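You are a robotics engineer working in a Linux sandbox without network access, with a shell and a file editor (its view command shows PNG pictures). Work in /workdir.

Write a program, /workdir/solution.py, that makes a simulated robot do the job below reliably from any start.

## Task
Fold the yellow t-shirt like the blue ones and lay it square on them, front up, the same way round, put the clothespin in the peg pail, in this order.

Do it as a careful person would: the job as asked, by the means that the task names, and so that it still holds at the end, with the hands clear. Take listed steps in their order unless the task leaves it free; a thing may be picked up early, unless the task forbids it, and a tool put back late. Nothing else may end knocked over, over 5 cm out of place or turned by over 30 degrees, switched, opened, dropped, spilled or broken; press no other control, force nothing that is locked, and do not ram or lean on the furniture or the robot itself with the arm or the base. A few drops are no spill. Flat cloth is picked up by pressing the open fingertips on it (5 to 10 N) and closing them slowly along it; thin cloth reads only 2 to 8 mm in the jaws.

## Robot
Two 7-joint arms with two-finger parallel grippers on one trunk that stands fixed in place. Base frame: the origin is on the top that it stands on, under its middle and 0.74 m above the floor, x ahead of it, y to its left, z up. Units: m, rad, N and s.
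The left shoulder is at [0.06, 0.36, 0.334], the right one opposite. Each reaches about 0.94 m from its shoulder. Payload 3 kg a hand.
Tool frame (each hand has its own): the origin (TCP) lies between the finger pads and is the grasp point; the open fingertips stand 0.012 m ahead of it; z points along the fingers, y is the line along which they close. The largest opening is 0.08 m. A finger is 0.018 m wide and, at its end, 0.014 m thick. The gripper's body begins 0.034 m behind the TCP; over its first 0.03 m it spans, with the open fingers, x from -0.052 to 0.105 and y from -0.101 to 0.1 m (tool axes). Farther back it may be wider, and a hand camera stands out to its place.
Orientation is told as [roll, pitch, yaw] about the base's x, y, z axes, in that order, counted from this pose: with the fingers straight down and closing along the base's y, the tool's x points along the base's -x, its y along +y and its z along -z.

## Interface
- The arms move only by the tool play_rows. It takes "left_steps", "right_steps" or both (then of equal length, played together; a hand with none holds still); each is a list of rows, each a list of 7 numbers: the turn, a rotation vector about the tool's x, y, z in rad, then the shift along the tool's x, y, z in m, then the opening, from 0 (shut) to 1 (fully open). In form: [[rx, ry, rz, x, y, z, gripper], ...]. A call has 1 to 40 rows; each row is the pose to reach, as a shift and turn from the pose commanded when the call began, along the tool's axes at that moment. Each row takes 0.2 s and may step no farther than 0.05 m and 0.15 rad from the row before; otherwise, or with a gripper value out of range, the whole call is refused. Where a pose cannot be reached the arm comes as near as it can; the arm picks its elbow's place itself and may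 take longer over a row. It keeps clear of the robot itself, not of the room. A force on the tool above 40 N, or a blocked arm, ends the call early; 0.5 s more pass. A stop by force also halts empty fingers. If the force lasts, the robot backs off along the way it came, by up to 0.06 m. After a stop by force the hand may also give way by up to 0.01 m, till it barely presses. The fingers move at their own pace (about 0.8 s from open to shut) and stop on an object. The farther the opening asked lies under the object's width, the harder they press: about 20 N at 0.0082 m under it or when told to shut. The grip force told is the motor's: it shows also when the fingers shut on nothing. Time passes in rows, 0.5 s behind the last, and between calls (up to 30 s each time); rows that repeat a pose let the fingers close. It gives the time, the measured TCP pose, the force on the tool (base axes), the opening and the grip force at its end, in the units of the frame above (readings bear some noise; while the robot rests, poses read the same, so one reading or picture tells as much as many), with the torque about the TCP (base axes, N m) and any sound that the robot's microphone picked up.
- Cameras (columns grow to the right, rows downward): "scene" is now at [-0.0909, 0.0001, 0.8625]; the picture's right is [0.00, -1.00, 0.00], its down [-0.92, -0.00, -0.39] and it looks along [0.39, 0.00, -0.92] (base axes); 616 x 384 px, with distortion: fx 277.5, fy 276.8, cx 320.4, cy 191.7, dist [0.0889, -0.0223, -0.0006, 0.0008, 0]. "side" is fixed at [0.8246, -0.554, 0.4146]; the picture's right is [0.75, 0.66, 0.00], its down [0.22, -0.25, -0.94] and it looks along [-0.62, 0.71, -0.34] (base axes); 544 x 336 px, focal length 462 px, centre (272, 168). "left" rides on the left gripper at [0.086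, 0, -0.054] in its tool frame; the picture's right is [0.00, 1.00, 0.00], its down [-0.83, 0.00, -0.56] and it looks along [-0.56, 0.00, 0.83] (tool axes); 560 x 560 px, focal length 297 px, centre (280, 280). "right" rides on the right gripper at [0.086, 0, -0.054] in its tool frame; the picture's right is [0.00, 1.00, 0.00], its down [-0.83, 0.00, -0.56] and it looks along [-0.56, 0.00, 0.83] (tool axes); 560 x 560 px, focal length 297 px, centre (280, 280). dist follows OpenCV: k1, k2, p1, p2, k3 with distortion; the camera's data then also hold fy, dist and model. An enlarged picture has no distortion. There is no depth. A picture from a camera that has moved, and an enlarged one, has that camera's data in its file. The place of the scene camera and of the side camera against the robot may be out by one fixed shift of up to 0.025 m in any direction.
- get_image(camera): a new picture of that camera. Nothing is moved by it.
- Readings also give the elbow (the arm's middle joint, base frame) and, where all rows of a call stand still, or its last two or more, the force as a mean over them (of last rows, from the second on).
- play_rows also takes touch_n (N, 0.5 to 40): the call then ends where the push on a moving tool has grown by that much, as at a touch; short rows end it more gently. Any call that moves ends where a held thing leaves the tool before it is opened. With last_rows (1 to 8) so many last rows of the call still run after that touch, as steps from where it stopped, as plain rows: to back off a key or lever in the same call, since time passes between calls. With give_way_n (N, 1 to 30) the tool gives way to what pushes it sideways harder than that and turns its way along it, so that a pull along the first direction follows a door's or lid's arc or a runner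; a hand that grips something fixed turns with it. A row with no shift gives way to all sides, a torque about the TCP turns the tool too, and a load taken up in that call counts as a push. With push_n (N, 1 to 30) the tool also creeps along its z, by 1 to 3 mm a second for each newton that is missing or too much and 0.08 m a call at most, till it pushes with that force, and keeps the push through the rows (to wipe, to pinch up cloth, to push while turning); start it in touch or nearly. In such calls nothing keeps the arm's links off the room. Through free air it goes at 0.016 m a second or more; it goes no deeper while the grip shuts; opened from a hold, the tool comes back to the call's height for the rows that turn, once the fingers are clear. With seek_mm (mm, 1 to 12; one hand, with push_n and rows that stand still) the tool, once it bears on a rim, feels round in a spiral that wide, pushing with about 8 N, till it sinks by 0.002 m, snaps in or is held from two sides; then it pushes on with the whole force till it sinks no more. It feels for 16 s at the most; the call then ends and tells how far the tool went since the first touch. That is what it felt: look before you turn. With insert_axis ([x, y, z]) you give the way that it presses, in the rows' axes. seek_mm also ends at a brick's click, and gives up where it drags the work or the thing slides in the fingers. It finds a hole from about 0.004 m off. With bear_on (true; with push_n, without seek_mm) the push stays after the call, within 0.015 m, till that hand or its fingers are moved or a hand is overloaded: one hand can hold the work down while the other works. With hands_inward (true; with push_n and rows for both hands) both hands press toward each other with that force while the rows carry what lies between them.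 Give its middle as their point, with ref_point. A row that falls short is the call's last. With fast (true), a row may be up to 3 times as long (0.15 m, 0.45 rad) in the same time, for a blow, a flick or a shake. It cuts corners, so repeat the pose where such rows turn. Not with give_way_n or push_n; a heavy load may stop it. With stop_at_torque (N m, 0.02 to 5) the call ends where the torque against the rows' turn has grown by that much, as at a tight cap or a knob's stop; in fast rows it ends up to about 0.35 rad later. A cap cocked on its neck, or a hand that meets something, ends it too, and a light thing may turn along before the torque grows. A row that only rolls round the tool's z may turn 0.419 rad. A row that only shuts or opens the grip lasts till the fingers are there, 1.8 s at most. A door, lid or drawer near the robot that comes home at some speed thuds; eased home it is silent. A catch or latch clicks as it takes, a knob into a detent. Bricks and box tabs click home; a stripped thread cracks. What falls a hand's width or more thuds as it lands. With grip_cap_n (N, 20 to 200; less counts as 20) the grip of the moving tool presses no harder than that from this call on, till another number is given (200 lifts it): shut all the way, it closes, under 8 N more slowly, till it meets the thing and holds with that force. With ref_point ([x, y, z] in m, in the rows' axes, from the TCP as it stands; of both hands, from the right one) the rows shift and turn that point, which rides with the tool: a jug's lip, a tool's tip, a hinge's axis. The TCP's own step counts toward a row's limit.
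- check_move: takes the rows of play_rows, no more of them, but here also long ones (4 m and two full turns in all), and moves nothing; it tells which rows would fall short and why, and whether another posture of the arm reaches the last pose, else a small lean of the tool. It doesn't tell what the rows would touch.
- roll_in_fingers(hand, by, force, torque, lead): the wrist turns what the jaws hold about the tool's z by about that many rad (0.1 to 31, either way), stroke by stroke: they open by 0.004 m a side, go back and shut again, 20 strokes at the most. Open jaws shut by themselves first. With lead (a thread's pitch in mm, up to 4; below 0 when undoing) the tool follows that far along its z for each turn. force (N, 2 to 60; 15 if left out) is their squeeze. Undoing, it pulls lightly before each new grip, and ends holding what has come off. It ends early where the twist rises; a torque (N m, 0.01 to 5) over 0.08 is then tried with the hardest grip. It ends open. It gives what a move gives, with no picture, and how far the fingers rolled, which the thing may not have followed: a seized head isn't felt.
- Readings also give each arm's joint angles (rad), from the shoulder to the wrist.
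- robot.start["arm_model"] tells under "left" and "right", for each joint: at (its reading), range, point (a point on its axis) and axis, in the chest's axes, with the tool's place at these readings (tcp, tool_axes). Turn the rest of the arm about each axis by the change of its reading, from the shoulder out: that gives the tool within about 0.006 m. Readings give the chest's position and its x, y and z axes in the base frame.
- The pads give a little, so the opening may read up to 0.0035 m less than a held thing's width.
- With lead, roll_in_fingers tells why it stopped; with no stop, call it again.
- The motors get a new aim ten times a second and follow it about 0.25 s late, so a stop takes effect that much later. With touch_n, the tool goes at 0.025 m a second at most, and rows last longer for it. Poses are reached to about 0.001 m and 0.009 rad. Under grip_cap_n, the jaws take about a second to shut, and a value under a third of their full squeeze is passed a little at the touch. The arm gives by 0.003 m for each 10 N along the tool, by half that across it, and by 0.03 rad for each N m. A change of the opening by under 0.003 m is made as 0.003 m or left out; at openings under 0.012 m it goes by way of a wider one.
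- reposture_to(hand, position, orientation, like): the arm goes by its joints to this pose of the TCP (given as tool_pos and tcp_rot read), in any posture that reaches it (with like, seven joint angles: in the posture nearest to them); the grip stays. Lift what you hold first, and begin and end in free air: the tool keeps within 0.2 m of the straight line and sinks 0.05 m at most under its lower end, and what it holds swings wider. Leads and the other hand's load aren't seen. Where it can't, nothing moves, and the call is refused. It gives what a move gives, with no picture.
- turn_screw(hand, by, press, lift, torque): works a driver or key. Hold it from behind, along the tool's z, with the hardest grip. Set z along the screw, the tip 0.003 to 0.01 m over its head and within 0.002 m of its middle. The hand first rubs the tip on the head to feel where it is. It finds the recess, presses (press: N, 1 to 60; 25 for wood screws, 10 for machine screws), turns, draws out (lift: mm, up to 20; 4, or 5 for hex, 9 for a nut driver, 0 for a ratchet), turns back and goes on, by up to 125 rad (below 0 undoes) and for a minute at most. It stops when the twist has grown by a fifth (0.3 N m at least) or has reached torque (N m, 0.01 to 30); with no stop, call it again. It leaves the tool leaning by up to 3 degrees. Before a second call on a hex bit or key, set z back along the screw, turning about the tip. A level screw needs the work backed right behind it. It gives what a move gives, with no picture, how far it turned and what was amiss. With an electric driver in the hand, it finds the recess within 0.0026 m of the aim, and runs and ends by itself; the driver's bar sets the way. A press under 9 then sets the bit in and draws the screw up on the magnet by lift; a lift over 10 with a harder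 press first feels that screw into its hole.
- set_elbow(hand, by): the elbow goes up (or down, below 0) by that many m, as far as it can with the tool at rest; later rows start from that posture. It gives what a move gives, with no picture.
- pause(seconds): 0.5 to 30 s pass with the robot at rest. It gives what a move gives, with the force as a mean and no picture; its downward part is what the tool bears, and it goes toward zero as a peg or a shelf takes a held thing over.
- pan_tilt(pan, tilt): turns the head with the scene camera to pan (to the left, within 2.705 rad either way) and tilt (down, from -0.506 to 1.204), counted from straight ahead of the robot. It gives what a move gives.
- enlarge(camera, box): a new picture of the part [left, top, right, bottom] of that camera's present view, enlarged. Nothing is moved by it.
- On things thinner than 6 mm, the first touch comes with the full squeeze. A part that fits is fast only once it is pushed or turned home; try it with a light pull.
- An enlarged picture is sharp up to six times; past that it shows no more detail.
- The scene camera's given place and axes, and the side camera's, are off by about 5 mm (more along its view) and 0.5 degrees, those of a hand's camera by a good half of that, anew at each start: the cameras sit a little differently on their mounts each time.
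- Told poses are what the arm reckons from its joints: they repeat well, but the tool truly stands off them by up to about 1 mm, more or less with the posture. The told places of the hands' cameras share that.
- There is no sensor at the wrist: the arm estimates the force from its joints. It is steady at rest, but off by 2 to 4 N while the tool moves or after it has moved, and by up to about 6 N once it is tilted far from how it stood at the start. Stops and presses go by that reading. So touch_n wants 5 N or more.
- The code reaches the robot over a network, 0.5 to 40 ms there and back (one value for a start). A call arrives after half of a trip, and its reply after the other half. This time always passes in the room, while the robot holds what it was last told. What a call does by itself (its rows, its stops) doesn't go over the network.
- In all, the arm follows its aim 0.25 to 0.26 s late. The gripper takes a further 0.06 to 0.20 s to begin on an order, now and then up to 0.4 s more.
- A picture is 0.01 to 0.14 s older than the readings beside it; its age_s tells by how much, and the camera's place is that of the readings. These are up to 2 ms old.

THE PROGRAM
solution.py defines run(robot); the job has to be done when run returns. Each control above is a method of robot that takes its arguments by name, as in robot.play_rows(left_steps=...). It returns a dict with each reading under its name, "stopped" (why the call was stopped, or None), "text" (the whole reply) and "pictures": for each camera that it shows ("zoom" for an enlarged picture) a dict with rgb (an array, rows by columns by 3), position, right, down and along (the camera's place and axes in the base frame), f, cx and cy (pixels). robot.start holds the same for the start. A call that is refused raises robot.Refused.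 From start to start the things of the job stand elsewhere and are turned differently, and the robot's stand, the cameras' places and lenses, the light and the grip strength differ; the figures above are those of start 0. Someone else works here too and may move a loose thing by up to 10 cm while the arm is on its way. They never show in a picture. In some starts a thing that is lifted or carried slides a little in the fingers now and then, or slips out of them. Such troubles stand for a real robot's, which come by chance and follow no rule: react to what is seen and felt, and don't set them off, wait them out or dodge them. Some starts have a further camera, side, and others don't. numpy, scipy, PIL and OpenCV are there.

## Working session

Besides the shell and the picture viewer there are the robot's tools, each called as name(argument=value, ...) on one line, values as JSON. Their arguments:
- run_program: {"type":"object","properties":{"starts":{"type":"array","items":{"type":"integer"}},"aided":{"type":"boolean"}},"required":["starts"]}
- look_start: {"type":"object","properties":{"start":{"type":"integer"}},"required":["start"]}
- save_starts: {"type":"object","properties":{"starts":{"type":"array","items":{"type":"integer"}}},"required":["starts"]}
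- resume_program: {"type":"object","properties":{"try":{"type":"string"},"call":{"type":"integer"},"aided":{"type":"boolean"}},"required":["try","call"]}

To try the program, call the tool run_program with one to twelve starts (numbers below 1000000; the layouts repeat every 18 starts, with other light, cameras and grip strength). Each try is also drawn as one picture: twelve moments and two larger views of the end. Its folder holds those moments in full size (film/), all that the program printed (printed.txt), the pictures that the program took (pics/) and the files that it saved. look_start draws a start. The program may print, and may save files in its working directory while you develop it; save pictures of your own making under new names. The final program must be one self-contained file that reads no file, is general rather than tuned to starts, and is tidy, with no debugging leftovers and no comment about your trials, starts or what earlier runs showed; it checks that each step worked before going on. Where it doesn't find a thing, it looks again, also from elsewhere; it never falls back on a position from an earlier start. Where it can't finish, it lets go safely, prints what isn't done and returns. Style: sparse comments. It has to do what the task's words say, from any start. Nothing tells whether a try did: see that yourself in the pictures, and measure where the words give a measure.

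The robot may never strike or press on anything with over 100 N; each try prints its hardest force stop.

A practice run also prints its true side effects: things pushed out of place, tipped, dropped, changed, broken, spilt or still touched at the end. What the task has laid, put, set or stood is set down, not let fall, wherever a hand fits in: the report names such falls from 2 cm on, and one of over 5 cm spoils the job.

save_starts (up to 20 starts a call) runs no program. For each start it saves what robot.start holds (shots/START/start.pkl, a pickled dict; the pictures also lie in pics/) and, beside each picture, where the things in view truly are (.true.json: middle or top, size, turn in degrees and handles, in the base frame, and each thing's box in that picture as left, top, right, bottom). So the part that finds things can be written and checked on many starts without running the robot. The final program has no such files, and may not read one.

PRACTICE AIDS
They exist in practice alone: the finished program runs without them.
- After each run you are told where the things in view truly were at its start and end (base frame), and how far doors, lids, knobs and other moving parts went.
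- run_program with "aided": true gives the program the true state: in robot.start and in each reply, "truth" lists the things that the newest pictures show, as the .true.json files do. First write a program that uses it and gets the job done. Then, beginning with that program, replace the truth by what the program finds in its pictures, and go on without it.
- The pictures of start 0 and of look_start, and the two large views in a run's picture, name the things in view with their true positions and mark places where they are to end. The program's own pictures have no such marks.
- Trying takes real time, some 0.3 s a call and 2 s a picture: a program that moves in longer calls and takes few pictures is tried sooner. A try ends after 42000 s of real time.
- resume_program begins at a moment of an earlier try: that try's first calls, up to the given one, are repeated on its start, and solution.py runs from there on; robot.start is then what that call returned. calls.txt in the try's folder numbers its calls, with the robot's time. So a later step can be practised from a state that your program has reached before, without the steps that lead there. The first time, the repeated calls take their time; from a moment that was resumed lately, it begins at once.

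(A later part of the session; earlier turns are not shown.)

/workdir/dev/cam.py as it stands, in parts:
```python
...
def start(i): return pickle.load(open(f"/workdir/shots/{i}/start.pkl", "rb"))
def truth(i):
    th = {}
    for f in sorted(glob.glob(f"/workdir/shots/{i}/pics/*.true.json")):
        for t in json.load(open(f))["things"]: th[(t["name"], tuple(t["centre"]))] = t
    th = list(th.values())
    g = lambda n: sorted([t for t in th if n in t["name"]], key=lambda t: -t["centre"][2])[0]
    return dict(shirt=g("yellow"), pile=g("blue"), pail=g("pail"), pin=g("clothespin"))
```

View /workdir/pics/sheet.png

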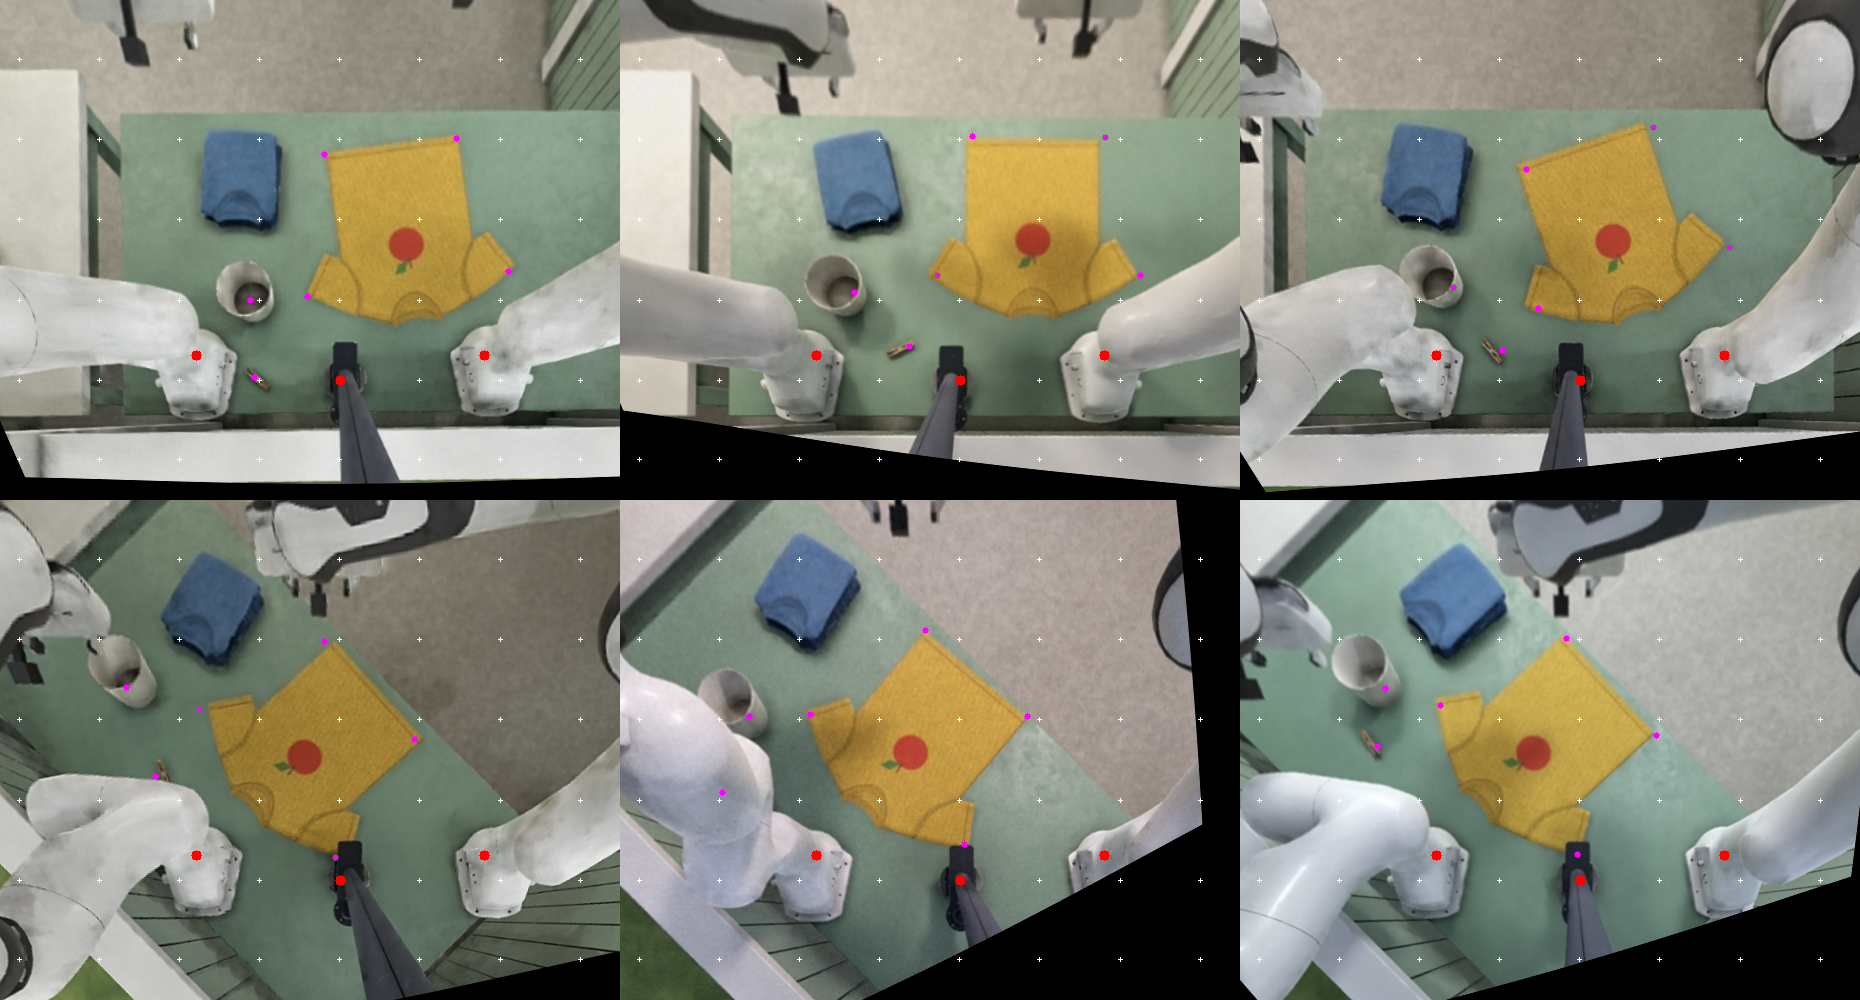

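```bash
cd /workdir; ls; ls dev runs; cat dev/lib0.py; cat dev/cam.py; cat dev/mk.sh
```

```text
dev
pics
runs
shots
solution.py
start0
dev:
cam.py
e1.py
e2.py
e3.py
e4.py
e5.py
e6.py
lib0.py
mk.sh
sheet.py

runs:
002_start7
003_start0
004_start0
005_start0
006_start0
007_start0
008_start0
009_start0
009_start15
import time
import numpy as np
import cv2
from scipy.spatial.transform import Rotation as Rot

DOWN = np.diag([-1.0, 1.0, -1.0])
HANDS = ("left", "right")

def rpy(r=0, p=0, y=0):
    return Rot.from_euler("xyz", [r, p, y]).as_matrix() @ DOWN

def rv(v):
    return Rot.from_rotvec(v).as_matrix()

def V(*a): return np.array(a, float)

class Bot:
    def __init__(s, robot):
        s.r = robot; s.last = robot.start
        s.g = {h: (0.0 if s.last[h + "_opening"] < 0.012 else s.last[h + "_opening"] / 0.08) for h in HANDS}
        s.g = {h: min(1.0, g) for h, g in s.g.items()}
        s.t0 = time.time()
    def pose(s, h):
        return np.array(s.last[h + "_tool_pos"]), rpy(*s.last[h + "_tcp_rot"])
    def log(s, tag):
        L = s.last
        print(f"[{tag}] t={L['time']} wall={time.time()-s.t0:.0f} stop={L['stopped']}")
        for h in HANDS:
            print("   ", h, L[h + "_tool_pos"], L[h + "_tcp_rot"], "F", L[h + "_contact_force"], "op", L[h + "_opening"], L[h + "_grasp_force"], "q", L[h + "_joint angles"])
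        if L["stopped"]: print("    TEXT", L["text"][:400])
    def play(s, paths, **kw):
        n = len(next(iter(paths.values())))
        for i in range(0, n, 40):
            args = {}
            for h, path in paths.items():
                p0, R0 = s.pose(h)
                rows = []
                for p, R, g in path[i:i + 40]:
                    rows.append([*Rot.from_matrix(R0.T @ R).as_rotvec(), *(R0.T @ (p - p0)), g])
                    s.g[h] = g
                args[h + "_steps"] = [[float(x) for x in r] for r in rows]
            s.last = s.r.play_rows(**args, **kw)
            if s.last["stopped"]: break
        return s.last
    def go(s, step=0.04, turn=0.12, **way):
        kw = {k: way.pop(k) for k in list(way) if k not in HANDS}
        way = {h: (w if isinstance(w, list) else [w]) for h, w in way.items()}
        cur = {h: (*s.pose(h), s.g[h]) for h in way}
        paths = {h: [] for h in way}
        for k in range(len(next(iter(way.values())))):
            n = 1; leg = {}
            for h in way:
                w = tuple(way[h][k]) + (None,) * 3
                p, R, g = [cur[h][j] if w[j] is None else w[j] for j in range(3)]
                d = Rot.from_matrix(cur[h][1].T @ R).as_rotvec()
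                n = max(n, int(np.ceil(np.linalg.norm(p - cur[h][0]) / step)), int(np.ceil(np.linalg.norm(d) / turn)))
                leg[h] = (np.array(p, float), R, g, d)
            for h, (p, R, g, d) in leg.items():
                for i in range(1, n + 1):
                    t = i / n
                    paths[h].append((cur[h][0] + t * (p - cur[h][0]), cur[h][1] @ rv(t * d), g))
                cur[h] = (p, R, g)
        return s.play(paths, **kw)
    def pinch(s, hands, force=7, n=10):
        s.last = s.r.play_rows(**{h + "_steps": [[0, 0, 0, 0, 0, 0, s.g[h]]] * 6 for h in hands}, push_n=force)
        s.log("pressed")
        s.last = s.r.play_rows(**{h + "_steps": [[0, 0, 0, 0, 0, 0, float(g)] for g in np.linspace(s.g[h], 0, n + 1)[1:]] + [[0] * 7] * 2 for h in hands}, push_n=force)
        for h in hands: s.g[h] = 0.0
        s.log("pinched")
    def pic(s, cam):
        return s.r.get_image(camera=cam)["pictures"][cam]
    def zoom(s, cam, box):
        return s.r.enlarge(camera=cam, box=[int(b) for b in box])["pictures"]["zoom"]

def thing(reply, name):
    return [t for t in reply["truth"] if name in t["name"]]

Z = V(0, 0, 1)
def frame(a):
    return V(np.cos(a), np.sin(a), 0), V(-np.sin(a), np.cos(a), 0)
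def shirt_frame(reply):
    t = thing(reply, "yellow")[0]
    c = np.array(t["own_corners"]); neck = np.array(t["neck"]); neck[2] = 0
    d = (c[0] + c[1]) / 2 - neck
    return neck, np.arctan2(d[1], d[0])
def pinch2(b, hands, force=7, n=4, wait=3):
    b.last = b.r.play_rows(**{h + "_steps": [[0, 0, 0, 0, 0, 0, b.g[h]]] * wait + [[0, 0, 0, 0, 0, 0, float(g)] for g in np.linspace(b.g[h], 0, n + 1)[1:]] for h in hands}, push_n=force)
    for h in hands: b.g[h] = 0.0
    b.log("pinched")
def truth(b):
    r = b.r.get_image(camera="scene")
    print(thing(r, "yellow"))
    return r
def check(b, **way):
    args = {}
    for h, pts in way.items():
        p0, R0 = b.pose(h)
        args[h + "_steps"] = [[float(x) for x in (*Rot.from_matrix(R0.T @ R).as_rotvec(), *(R0.T @ (p - p0)), 0.5)] for p, R in pts]
    r = b.r.check_move(**args)
    print("CHECK", r["text"][:700], [k for k in r])
    return r
import numpy as np, cv2, pickle, json, glob
from PIL import Image
def project(cam, pts):
    d = np.asarray(pts, float) - cam["position"]
    depth = np.maximum(d @ cam["along"], 1e-3)
    x, y = d @ cam["right"] / depth, d @ cam["down"] / depth
    if cam.get("dist") is not None:
        k1, k2, p1, p2, k3 = cam["dist"]
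        r2 = np.minimum(x * x + y * y, 3.0)
        k = 1 + r2 * (k1 + r2 * (k2 + r2 * k3))
        x, y = x * k + 2 * p1 * x * y + p2 * (r2 + 2 * x * x), y * k + p1 * (r2 + 2 * y * y) + 2 * p2 * x * y
    return np.stack([cam["cx"] + cam["f"] * x, cam["cy"] + cam.get("fy", cam["f"]) * y], -1)
def topdown(cam, z, x0, x1, y0, y1, res):
    X, Y = np.meshgrid(np.arange(x1, x0, -res), np.arange(y1, y0, -res), indexing="ij")
    uv = project(cam, np.stack([X, Y, np.full_like(X, z)], -1)).astype(np.float32)
    return cv2.remap(cam["rgb"], uv[..., 0], uv[..., 1], cv2.INTER_LINEAR)
def load(path):
    c = json.load(open(path[:-4] + ".json"))
    for k in ("position", "right", "down", "along"): c[k] = np.array(c[k])
    c["rgb"] = np.array(Image.open(path).convert("RGB"))
    return c
def start(i): return pickle.load(open(f"/workdir/shots/{i}/start.pkl", "rb"))
def truth(i):
    th = {}
    for f in sorted(glob.glob(f"/workdir/shots/{i}/pics/*.true.json")):
        for t in json.load(open(f))["things"]: th[(t["name"], tuple(t["centre"]))] = t
    th = list(th.values())
    g = lambda n: sorted([t for t in th if n in t["name"]], key=lambda t: -t["centre"][2])[0]
    return dict(shirt=g("yellow"), pile=g("blue"), pail=g("pail"), pin=g("clothespin"))
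#!/bin/bash
cd /workdir/dev; cat "$@" > ../solution.py
```

View /workdir/start0/pics/000_scene.png

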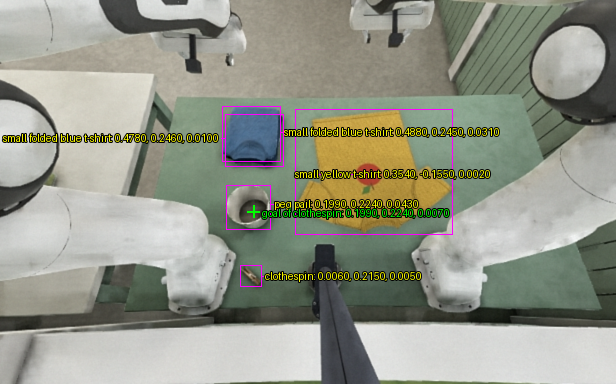

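```bash
cd /workdir/dev; for f in e3.py e4.py e5.py e6.py; do echo "=== $f"; cat $f; done; cat sheet.py; cat ../runs/004_start0/calls.txt | head -40
```

```text
=== e3.py
def run(robot):
    b = Bot(robot)
    a2 = np.radians(-35); u2, v2 = frame(a2)
    c = V(0.40, -0.13, 0)
    def both(pts, g=None, **kw):
        b.go(left=[(c + w * v2 - 0.195 * u2 + z * Z, rpy(0, 0, a2), g) for w, z in pts],
             right=[(c + w * v2 + 0.195 * u2 + z * Z, rpy(0, 0, a2 + np.pi), g) for w, z in pts], **kw)
        b.log(str(pts))
        b.pic("left"); b.pic("right"); b.pic("side")
    both([(-0.095, 0.19)], step=0.025)
    both([(0.005, 0.095)], step=0.02)
    both([(0.085, 0.022)], step=0.02)
    both([(0.085, 0.022)], g=0.4)
    both([(0.09, 0.05), (0.09, 0.25)], g=0.4)
    truth(b)
    b.go(left=(V(0.35, 0.3, 0.3),), right=(V(0.52, -0.22, 0.38), rpy(0, 0, 2.53) @ rv(V(0, -0.3, 0))), step=0.048)
    b.pic("right"); b.zoom("scene", [280, 90, 470, 250]); b.pic("side")
    truth(b)
=== e4.py
def run(robot):
    b = Bot(robot)
    t = thing(robot.start, "yellow")[0]
    cs = np.array(t["corners"]); cs[:, 2] = 0
    hem = (cs[0] + cs[3]) / 2; top = (cs[1] + cs[2]) / 2
    a = np.arctan2(*(hem - top)[1::-1]); u, v = frame(a)
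    c = hem - 0.21 * u
    tilt = 0.25; half = 0.06
    def RL(a): return rpy(0, 0, a - np.pi / 2) @ rv(V(0, -tilt, 0))
    def RR(a): return rpy(0, 0, a + np.pi / 2) @ rv(V(0, -tilt, 0))
    print("axes", RL(a)[:, 2], v)
    b.go(left=(V(0.40, 0.2, 0.3),)); b.log("probe"); print(b.last["text"][-900:])
    check(b, left=[(c + half * v + 0.12 * Z, RL(a)), (c + half * v + 0.02 * Z, RL(a))], right=[(c - half * v + 0.12 * Z, RR(a)), (c - half * v + 0.02 * Z, RR(a))])
    def both(c, a, pts, g=None, pics=True, **kw):
        u, v = frame(a)
        b.go(left=[(c + s * u + half * v + z * Z, RL(a), g) for s, z in pts],
             right=[(c + s * u - half * v + z * Z, RR(a), g) for s, z in pts], **kw)
        b.log(str(pts))
        if pics: b.pic("left"); b.pic("right"); b.pic("side")
    both(c, a, [(0, 0.12), (0, 0.024)], g=0.55, pics=False)
    if b.last["stopped"]:
        print(b.last["text"]); return
    pinch2(b, HANDS)
    b.pic("left"); b.pic("right"); b.pic("side")
    both(c, a, [(0, 0.32)], step=0.025)
    pile = max(thing(robot.start, "blue"), key=lambda t: t["centre"][2])
    pc = V(*pile["centre"][:2], 0.042); pa = np.radians(pile["yaw"] - 90)
    both(pc, pa, [(-0.14, 0.28), (-0.14, 0.225)], step=0.03, turn=0.08)
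    both(pc, pa, [(-0.06, 0.16)], step=0.02)
    both(pc, pa, [(0.10, 0.03)], step=0.02)
    both(pc, pa, [(0.10, 0.03)], g=0.2, pics=False)
    both(pc, pa, [(0.112, 0.033), (0.125, 0.05)], g=0.4)
    b.go(left=(V(0.42, 0.3, 0.28), rpy(0, 0.2, 0)), right=(V(0.52, -0.15, 0.3),), step=0.048)
    b.pic("left"); b.zoom("scene", [210, 95, 300, 175]); b.zoom("side", [330, 160, 500, 260])
    truth(b)
=== e5.py
def run(robot):
    b = Bot(robot)
    t = thing(robot.start, "yellow")[0]
    cs = np.array(t["corners"]); cs[:, 2] = 0
    hem = (cs[0] + cs[3]) / 2; top = (cs[1] + cs[2]) / 2
    a = np.arctan2(*(hem - top)[1::-1]); u, v = frame(a)
    c = hem - 0.21 * u
    tilt = 0.2; half = 0.064
    def RL(a): return rpy(0, 0, a - np.pi / 2) @ rv(V(0, -tilt, 0))
    def RR(a): return rpy(0, 0, a + np.pi / 2) @ rv(V(0, -tilt, 0))
    b.go(left=(V(0.40, 0.2, 0.3),))
    def both(c, a, pts, g=None, pics=True, **kw):
        u, v = frame(a)
        b.go(left=[(c + s * u + half * v + z * Z, RL(a), g) for s, z in pts],
             right=[(c + s * u - half * v + z * Z, RR(a), g) for s, z in pts], **kw)
        b.log(str(pts))
        if pics: b.pic("right"); b.pic("side")
    both(c, a, [(0, 0.12), (0, 0.021)], g=0.5, pics=False)
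    if b.last["stopped"]:
        print(b.last["text"]); return
    pinch2(b, HANDS, n=2, wait=2)
    c2 = V(0.47, -0.13, 0); a2 = np.radians(-10)
    both(c, a, [(0, 0.16)], step=0.035, pics=False)
    both(c2, a2, [(-0.15, 0.25)], step=0.03)
    both(c2, a2, [(-0.12, 0.205), (-0.06, 0.19)], step=0.02)
    both(c2, a2, [(0.0, 0.13)], step=0.025)
    both(c2, a2, [(0.11, 0.032)], step=0.025)
    both(c2, a2, [(0.11, 0.032)], g=0.2, pics=False)
    both(c2, a2, [(0.122, 0.035), (0.135, 0.05), (0.135, 0.12)], g=0.4, pics=False)
    b.go(left=(V(0.42, -0.1, 0.28), rpy(0, 0.2, 0)), right=(V(0.5, -0.45, 0.3),), step=0.048)
    b.pic("left"); b.zoom("scene", [300, 95, 420, 175]); b.pic("side")
    t = thing(truth(b), "yellow")[0]
    u, v = frame(a2)
    cs = np.array(t["corners"]); cs[:, 2] = 0
    far = cs[np.argsort(cs @ u)[-2:]].mean(0)
    p = far - 0.012 * u
    R = rpy(0, 0, a2 - np.pi / 2)
    b.go(left=[(p + 0.1 * Z, R, 0.62), (p + 0.028 * Z,)], step=0.04)
    b.pic("left")
    pinch2(b, ["left"], n=2, wait=5)
    b.pic("left"); b.pic("side")
    b.go(left=[(p + 0.12 * Z - 0.05 * u,)], step=0.03)
    b.pic("left"); b.pic("side")
    b.go(left=[(p + 0.31 * Z - 0.15 * u,)], step=0.03)
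    b.pic("left"); b.pic("side"); truth(b)
    pile = max(thing(robot.start, "blue"), key=lambda t: t["centre"][2])
    pc = V(*pile["centre"][:2], 0.042); pa = np.radians(pile["yaw"] - 90)
    u, v = frame(pa); R = rpy(0, 0, pa - np.pi / 2)
    def one(pts, g=None, **kw):
        b.go(left=[(pc + s * u + z * Z, R, g) for s, z in pts], **kw); b.log(str(pts)); b.pic("left"); b.pic("side")
    one([(-0.14, 0.27), (-0.145, 0.2)], step=0.035)
    one([(-0.08, 0.18), (-0.03, 0.14)], step=0.02)
    one([(0.10, 0.032)], step=0.025)
    one([(0.10, 0.032)], g=0.25)
    one([(0.112, 0.035), (0.125, 0.05), (0.125, 0.12)], g=0.45)
    b.go(left=(V(0.42, 0.3, 0.28), rpy(0, 0.2, 0)), step=0.048)
    b.pic("left"); b.zoom("scene", [210, 85, 300, 175]); b.zoom("side", [330, 160, 500, 260])
    truth(b)
=== e6.py
def run(robot):
    b = Bot(robot)
    print(time.time())
    for pan, tilt in [(1.7, 0.55), (-1.7, 0.55), (2.6, 0.9)]:
        r = robot.pan_tilt(pan=pan, tilt=tilt); print(r["time"], list(r["pictures"]))
        if not r["pictures"]: b.pic("scene")
    def tool(yaw, lean, toward):
        return rv(lean * V(np.sin(toward), -np.cos(toward), 0)) @ rpy(0, 0, yaw)
    for d in (0.87, 0.89, 0.90, 0.91, 0.93):
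      for lean in (0.5, 0.9):
        for z in (0.08, 0.27):
            a = 0.8
            p = V(0.06 + d * np.cos(a), -0.36 + d * np.sin(a), z)
            R = tool(a, lean, a)
            print(d, lean, z, R[:, 2].round(2), end=" ")
            check(b, right=[(p - V(0.1, 0.1, -0.05), R), (p, R)], left=[(V(0.3, 0.6, 0.35), rpy(0, 0, 0))] * 2)
    print(time.time())
import sys
from PIL import Image
def sheet(files, out, cols=3, w=600):
    ims=[Image.open(f).convert('RGB') for f in files]
    ims=[im.resize((w,int(im.height*w/im.width)),Image.LANCZOS) for im in ims]
    rows=[ims[i:i+cols] for i in range(0,len(ims),cols)]
    W=Image.new('RGB',(w*min(cols,len(ims)),sum(max(i.height for i in r) for r in rows)))
    y=0
    for r in rows:
        for j,im in enumerate(r): W.paste(im,(j*w,y))
        y+=max(i.height for i in r)
    W.save(out)
if __name__=='__main__':
    sheet(sys.argv[3:], '/workdir/pics/sheet.png', int(sys.argv[1]), int(sys.argv[2]))
1 6.2 s play_rows
2 6.2 s get_image
3 6.2 s get_image
4 10.6 s play_rows
5 10.6 s get_image
6 10.6 s get_image
7 10.6 s get_image
8 12.3 s play_rows
9 12.3 s get_image
10 12.4 s get_image
11 12.4 s get_image
12 16.4 s play_rows
13 16.4 s get_image
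14 16.4 s get_image
15 16.4 s get_image
16 16.5 s get_image
```

```bash
cd /workdir/dev; python3 -c "
from cam import *
for i in range(18):
    t=truth(i); s=t['shirt']; c=np.array(s['own_corners']); n=np.array(s['neck']); d=(c[0]+c[1])/2-n
    print(i, 'neck',n[:2].round(3),'a',round(np.degrees(np.arctan2(d[1],d[0]))),'| pile',t['pile']['centre'],t['pile'].get('yaw', t['pile'].get('turn')),'| pail',t['pail']['centre'][:2],'| pin',t['pin']['centre'], t['pin'].get('yaw'))
print(truth(0))
"; cat /workdir/shots/0/pics/*scene.true.json | head -120
```

```text
0 neck [ 0.153 -0.18 ] a 7 | pile [0.488, 0.245, 0.031] 86.0 | pail [0.199, 0.224] | pin [0.006, 0.215, 0.005] -131.0
1 neck [ 0.173 -0.197] a 0 | pile [0.485, 0.231, 0.031] 102.0 | pail [0.218, 0.263] | pin [0.085, 0.127, 0.005] -64.0
2 neck [0.181 0.246] a -48 | pile [0.659, 0.339, 0.031] 59.0 | pail [0.48, 0.533] | pin [0.26, 0.461, 0.005] 21.0
3 neck [ 0.174 -0.122] a -9 | pile [0.515, 0.28, 0.031] 81.0 | pail [0.248, 0.344] | pin [0.002, 0.194, 0.005] 46.0
4 neck [ 0.192 -0.057] a 0 | pile [0.493, 0.416, 0.031] 99.0 | pail [0.252, 0.304] | pin [0.031, 0.178, 0.005] -93.0
5 neck [ 0.159 -0.173] a 8 | pile [0.496, 0.315, 0.031] 76.0 | pail [0.209, 0.248] | pin [0.077, 0.225, 0.005] 90.0
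6 neck [ 0.189 -0.149] a -7 | pile [0.445, 0.286, 0.031] 90.0 | pail [0.197, 0.24] | pin [0.171, 0.106, 0.005] -157.0
7 neck [0.184 0.24 ] a -40 | pile [0.703, 0.369, 0.031] 57.0 | pail [0.41, 0.525] | pin [0.219, 0.595, 0.005] 127.0
8 neck [ 0.182 -0.183] a 2 | pile [0.48, 0.317, 0.031] 62.0 | pail [0.231, 0.306] | pin [0.126, 0.07, 0.005] -74.0
9 neck [ 0.151 -0.143] a 1 | pile [0.502, 0.29, 0.031] 100.0 | pail [0.195, 0.238] | pin [0.152, 0.052, 0.005] 74.0
10 neck [0.196 0.248] a -45 | pile [0.605, 0.413, 0.031] 30.0 | pail [0.406, 0.596] | pin [0.298, 0.483, 0.005] -27.0
11 neck [0.16  0.246] a -39 | pile [0.683, 0.401, 0.031] 67.0 | pail [0.493, 0.562] | pin [0.28, 0.48, 0.005] 73.0
12 neck [ 0.168 -0.162] a 18 | pile [0.49, 0.344, 0.031] 79.0 | pail [0.232, 0.315] | pin [0.074, 0.193, 0.005] -140.0
13 neck [0.169 0.233] a -45 | pile [0.674, 0.318, 0.031] 29.0 | pail [0.449, 0.504] | pin [0.273, 0.488, 0.005] 107.0
14 neck [ 0.163 -0.157] a 2 | pile [0.488, 0.251, 0.031] 93.0 | pail [0.249, 0.316] | pin [0.197, 0.093, 0.005] -135.0
15 neck [0.189 0.243] a -48 | pile [0.67, 0.3, 0.031] 40.0 | pail [0.478, 0.486] | pin [0.335, 0.507, 0.005] 33.0
16 neck [0.17  0.212] a -43 | pile [0.707, 0.327, 0.031] 53.0 | pail [0.479, 0.499] | pin [0.202, 0.533, 0.005] -102.0
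17 neck [ 0.153 -0.147] a 1 | pile [0.491, 0.221, 0.031] 100.0 | pail [0.247, 0.377] | pin [0.01, 0.203, 0.005] -32.0
{'shirt': {'name': 'small yellow t-shirt', 'centre': [0.354, -0.155, 0.002], 'corners': [[0.604, -0.291, 0.002], [0.563, 0.039, 0.002], [0.209, 0.081, 0.003], [0.272, -0.42, 0.003]], 'top_z': 0.008, 'own_corners': [[0.604, -0.291, 0.002], [0.563, 0.039, 0.002], [0.209, 0.081, 0.003], [0.272, -0.42, 0.003]], 'lies_open': 1.0, 'neck': [0.153, -0.18, 0.002], 'box': [5, 203, 391, 336]}, 'pile': {'name': 'small folded blue t-shirt', 'centre': [0.488, 0.245, 0.031], 'size': [0.189, 0.229, 0.021], 'yaw': 86.0, 'tilt': 0, 'foot_top_z': [0.021, 0.042], 'box': [344, 178, 480, 237]}, 'pail': {'name': 'peg pail', 'centre': [0.199, 0.224, 0.043], 'size': [0.124, 0.118, 0.085], 'yaw': 154.0, 'tilt': 0, 'foot_top_z': [0.0, 0.085], 'box': [258, 141, 314, 193]}, 'pin': {'name': 'clothespin', 'centre': [0.006, 0.215, 0.005], 'size': [0.072, 0.012, 0.01], 'yaw': -131.0, 'tilt': 0, 'foot_top_z': [0.0, 0.01], 'box': [211, 162, 239, 168]}}
{"time_s": 0.0, "things": [{"name": "small yellow t-shirt", "centre": [0.354, -0.155, 0.002], "corners": [[0.604, -0.291, 0.002], [0.563, 0.039, 0.002], [0.209, 0.081, 0.003], [0.272, -0.42, 0.003]], "top_z": 0.008, "own_corners": [[0.604, -0.291, 0.002], [0.563, 0.039, 0.002], [0.209, 0.081, 0.003], [0.272, -0.42, 0.003]], "lies_open": 1.0, "neck": [0.153, -0.18, 0.002], "box": [295, 109, 452, 234]}, {"name": "clothespin", "centre": [0.006, 0.215, 0.005], "size": [0.072, 0.012, 0.01], "yaw": -131.0, "tilt": 0, "foot_top_z": [0.0, 0.01], "box": [240, 265, 261, 286]}, {"name": "peg pail", "centre": [0.199, 0.224, 0.043], "size": [0.124, 0.118, 0.085], "yaw": 154.0, "tilt": 0, "foot_top_z": [0.0, 0.085], "box": [226, 185, 270, 229]}, {"name":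 "small folded blue t-shirt", "centre": [0.488, 0.245, 0.031], "size": [0.189, 0.229, 0.021], "yaw": 86.0, "tilt": 0, "foot_top_z": [0.021, 0.042], "box": [222, 106, 280, 161]}, {"name": "small folded blue t-shirt", "centre": [0.478, 0.246, 0.01], "size": [0.189, 0.229, 0.021], "yaw": 83.0, "tilt": 0, "foot_top_z": [-0.002, 0.022], "box": [225, 114, 283, 166]}]}
```

```bash
cd /workdir/dev; python3 sheet.py 4 480 $(for i in 1 2 3 4 5 6 7 8 9 10 11 12 13 15 16 17; do ls ../shots/$i/pics/*scene.png; done)
```

```text
(no output)
```

View /workdir/pics/sheet.png

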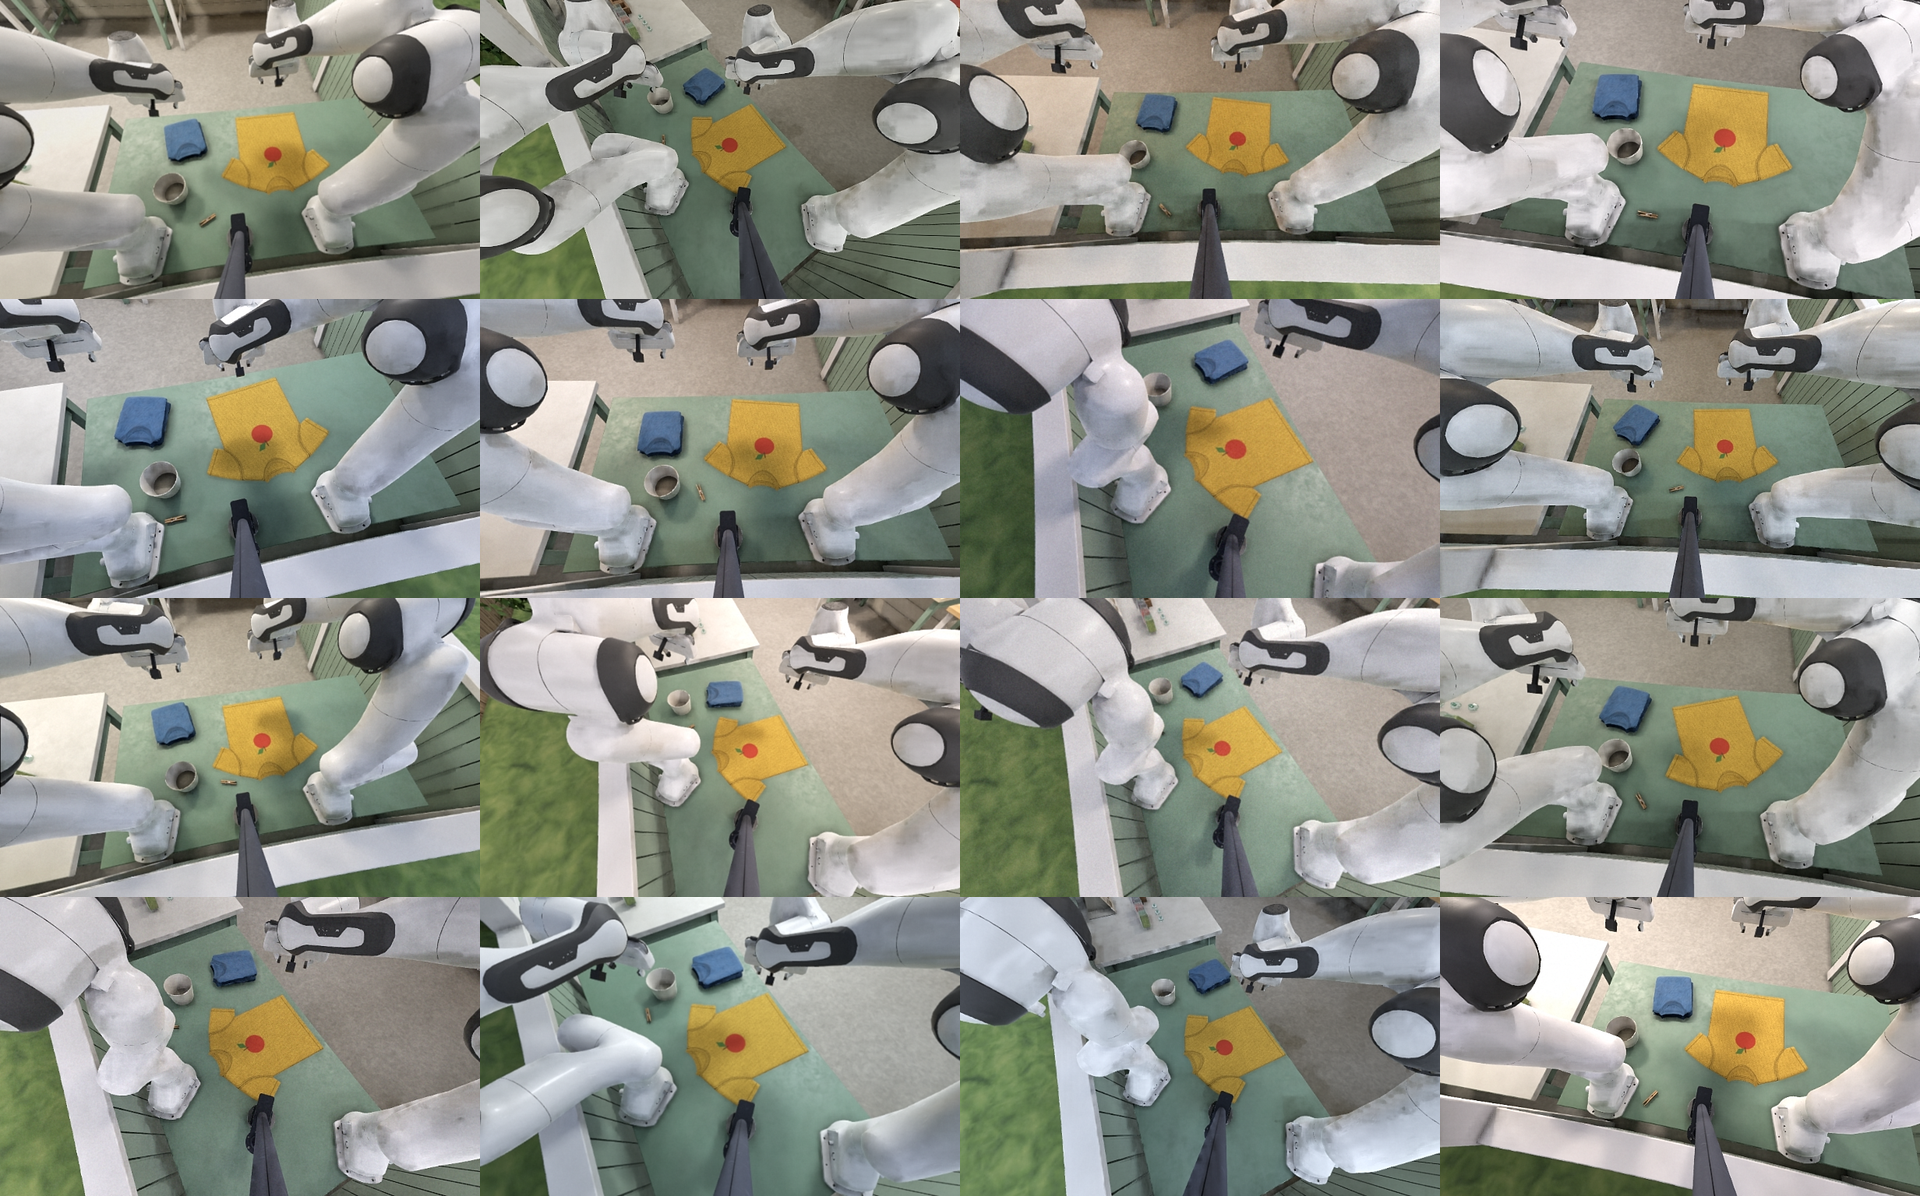

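```bash
cd /workdir/dev; cat > colors.py <<'E'
from cam import *
for i in range(18):
    s=start(i); t=truth(i)
    c=s['pictures']['scene']
    hsv=cv2.cvtColor(cv2.GaussianBlur(c['rgb'],(3,3),0),cv2.COLOR_RGB2HSV_FULL).astype(float)
    H=hsv[...,0]*360/256; S=hsv[...,1]/255; Vv=hsv[...,2]/255
    def stat(m): 
        return "H%3.0f-%3.0f S%.2f-%.2f V%.2f-%.2f"%(*np.percentile(H[m],[2,98]),*np.percentile(S[m],[2,98]),*np.percentile(Vv[m],[2,98]))
    def big(m):
        n,l,st,_=cv2.connectedComponentsWithStats(m.astype(np.uint8)); k=1+np.argmax(st[1:,4]); return cv2.erode((l==k).astype(np.uint8),np.ones((3,3)))>0
    y=big((H>25)&(H<60)&(S>0.55)); b=big((H>195)&(H<240)&(S>0.4)); g=big((H>90)&(H<185)&(S>0.1))
    print(i,'Y',stat(y),'| B',stat(b),'| G',stat(g))
print(start(0).keys()); print({k:(v.keys() if hasattr(v,'keys') else v) for k,v in start(0)['pictures'].items()})
print(start(0)['arm_model'])
E
python3 colors.py; python3 sheet.py 4 400 $(for i in 0 2 7 11; do ls ../shots/$i/pics/*left.png ../shots/$i/pics/*right.png; done)
```

```text
0 Y H 42- 44 S0.63-0.68 V0.60-0.80 | B H208-212 S0.41-0.63 V0.16-0.57 | G H 94-134 S0.14-0.20 V0.30-0.65
1 Y H 39- 44 S0.62-0.70 V0.59-0.87 | B H208-214 S0.40-0.78 V0.09-0.58 | G H 93-120 S0.12-0.20 V0.29-0.73
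2 Y H 41- 42 S0.65-0.70 V0.52-0.65 | B H210-212 S0.41-0.60 V0.17-0.46 | G H 98-134 S0.12-0.19 V0.28-0.50
3 Y H 38- 41 S0.65-0.71 V0.60-0.78 | B H208-215 S0.41-0.67 V0.13-0.47 | G H 97-129 S0.12-0.19 V0.29-0.59
4 Y H 39- 42 S0.62-0.67 V0.65-0.85 | B H212-217 S0.41-0.68 V0.12-0.61 | G H110-142 S0.11-0.17 V0.30-0.65
5 Y H 41- 44 S0.60-0.66 V0.50-0.85 | B H214-217 S0.44-0.76 V0.13-0.66 | G H128-169 S0.11-0.24 V0.25-0.71
6 Y H 39- 42 S0.62-0.68 V0.51-0.84 | B H212-217 S0.41-0.71 V0.12-0.61 | G H 96-156 S0.11-0.20 V0.29-0.67
7 Y H 38- 41 S0.62-0.68 V0.55-0.82 | B H214-219 S0.41-0.67 V0.15-0.61 | G H124-169 S0.11-0.21 V0.25-0.58
8 Y H 41- 42 S0.63-0.68 V0.53-0.76 | B H211-215 S0.41-0.65 V0.20-0.53 | G H 94-158 S0.13-0.22 V0.25-0.59
9 Y H 41- 42 S0.63-0.69 V0.53-0.89 | B H210-214 S0.41-0.76 V0.11-0.64 | G H 96-148 S0.13-0.20 V0.31-0.75
10 Y H 39- 41 S0.64-0.69 V0.67-0.92 | B H210-217 S0.44-0.65 V0.18-0.36 | G H 96-128 S0.12-0.17 V0.35-0.67
11 Y H 39- 44 S0.61-0.67 V0.64-0.87 | B H212-217 S0.40-0.58 V0.21-0.64 | G H122-156 S0.11-0.18 V0.31-0.66
12 Y H 41- 42 S0.64-0.69 V0.57-0.76 | B H211-214 S0.41-0.66 V0.14-0.56 | G H 97-138 S0.13-0.19 V0.24-0.61
13 Y H 39- 42 S0.63-0.68 V0.56-0.76 | B H212-218 S0.41-0.68 V0.16-0.56 | G H127-153 S0.11-0.18 V0.29-0.59
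14 Y H 38- 41 S0.64-0.69 V0.53-0.70 | B H214-217 S0.43-0.63 V0.15-0.49 | G H 98-142 S0.11-0.16 V0.24-0.54
15 Y H 42- 46 S0.59-0.65 V0.54-0.82 | B H211-214 S0.43-0.67 V0.18-0.69 | G H138-160 S0.12-0.24 V0.25-0.75
16 Y H 42- 44 S0.61-0.65 V0.51-0.69 | B H214-215 S0.47-0.67 V0.19-0.52 | G H146-173 S0.13-0.23 V0.25-0.51
17 Y H 38- 41 S0.63-0.70 V0.60-0.97 | B H212-218 S0.41-0.81 V0.08-0.71 | G H 97-134 S0.11-0.17 V0.35-0.78
dict_keys(['stopped', 'text', 'time', 'left_tool_pos', 'left_tcp_rot', 'left_contact_force', 'left_wrist_torque', 'left_opening', 'left_grasp_force', 'left_joint angles', 'left_elbow', 'right_tool_pos', 'right_tcp_rot', 'right_contact_force', 'right_wrist_torque', 'right_opening', 'right_grasp_force', 'right_joint angles', 'right_elbow', 'chest position', 'chest axes', 'head pan, tilt', 'pictures', 'arm_model'])
{'scene': dict_keys(['position', 'right', 'down', 'along', 'f', 'cx', 'cy', 'fy', 'dist', 'model', 'age_s', 'rgb']), 'right': dict_keys(['position', 'right', 'down', 'along', 'f', 'cx', 'cy', 'age_s', 'rgb']), 'left': dict_keys(['position', 'right', 'down', 'along', 'f', 'cx', 'cy', 'age_s', 'rgb']), 'side': dict_keys(['position', 'right', 'down', 'along', 'f', 'cx', 'cy', 'age_s', 'rgb'])}
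{'left': {'at': [0.08116, -0.27698, 0.07487, 2.40786, 0.02356, 1.01037, 0.14067], 'range': [[-2.86234, 2.86234], [-1.72788, 1.72788], [-2.86234, 2.86234], [0.10472, 3.03687], [-2.86234, 2.86234], [-0.57596, 3.12414], [-3.64774, 2.07694]], 'point': [[0.06, 0.36, 0.0], [0.06, 0.36, 0.0], [-0.0261, 0.367, 0.304], [0.0523, 0.3544, 0.3265], [0.4174, 0.3008, 0.1921], [0.4174, 0.3008, 0.1921], [0.5045, 0.2885, 0.0851]], 'axis': [[0.0, 0.0, -1.0], [0.0811, 0.9967, 0.0], [0.2725, -0.0222, -0.9619], [0.1526, 0.9881, 0.0205], [-0.8385, 0.1185, 0.5318], [0.1402, 0.9901, 0.0005], [0.0003, -0.0005, 1.0]], 'slides': [False, False, False, False, False, False, False], 'tcp': [0.5045, 0.2886, -0.0149], 'tool_axes': [[-1.0, 0.0, 0.0003], [0.0, 1.0, 0.0005], [-0.0003, 0.0005, -1.0]]}, 'right': {'at': [0.25866, 0.1124, 0.08116, 2.00294, -0.01082, 1.02625, 0.34348], 'range': [[-2.86234, 2.86234], [-1.72788, 1.72788], [-2.86234, 2.86234], [0.10472, 3.03687], [-2.86234, 2.86234], [-0.57596, 3.12414], [-3.64774, 2.07694]], 'point': [[0.06, -0.36, 0.0], [0.06, -0.36, 0.0], [0.0943, -0.3509, 0.314], [0.1715, -0.3236, 0.3048], [0.5212, -0.1989, 0.1766], [0.5212, -0.1989, 0.1766], [0.6041, -0.1692, 0.0697]], 'axis': [[0.0, 0.0, 1.0], [-0.2558, 0.9667, 0.0], [0.1084, 0.0287, 0.9937], [-0.3328, 0.943, 0.0091], [0.8053, 0.2892, -0.5176], [-0.3381, 0.9411, -0.0002], [0.0006, 0.0, -1.0]], 'slides': [False, False, False, False, False, False, False], 'tcp': [0.6042, -0.1692, -0.0303], 'tool_axes': [[-1.0, -0.0014, -0.0006], [-0.0014, 1.0, 0.0], [0.0006, 0.0, -1.0]]}}
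```

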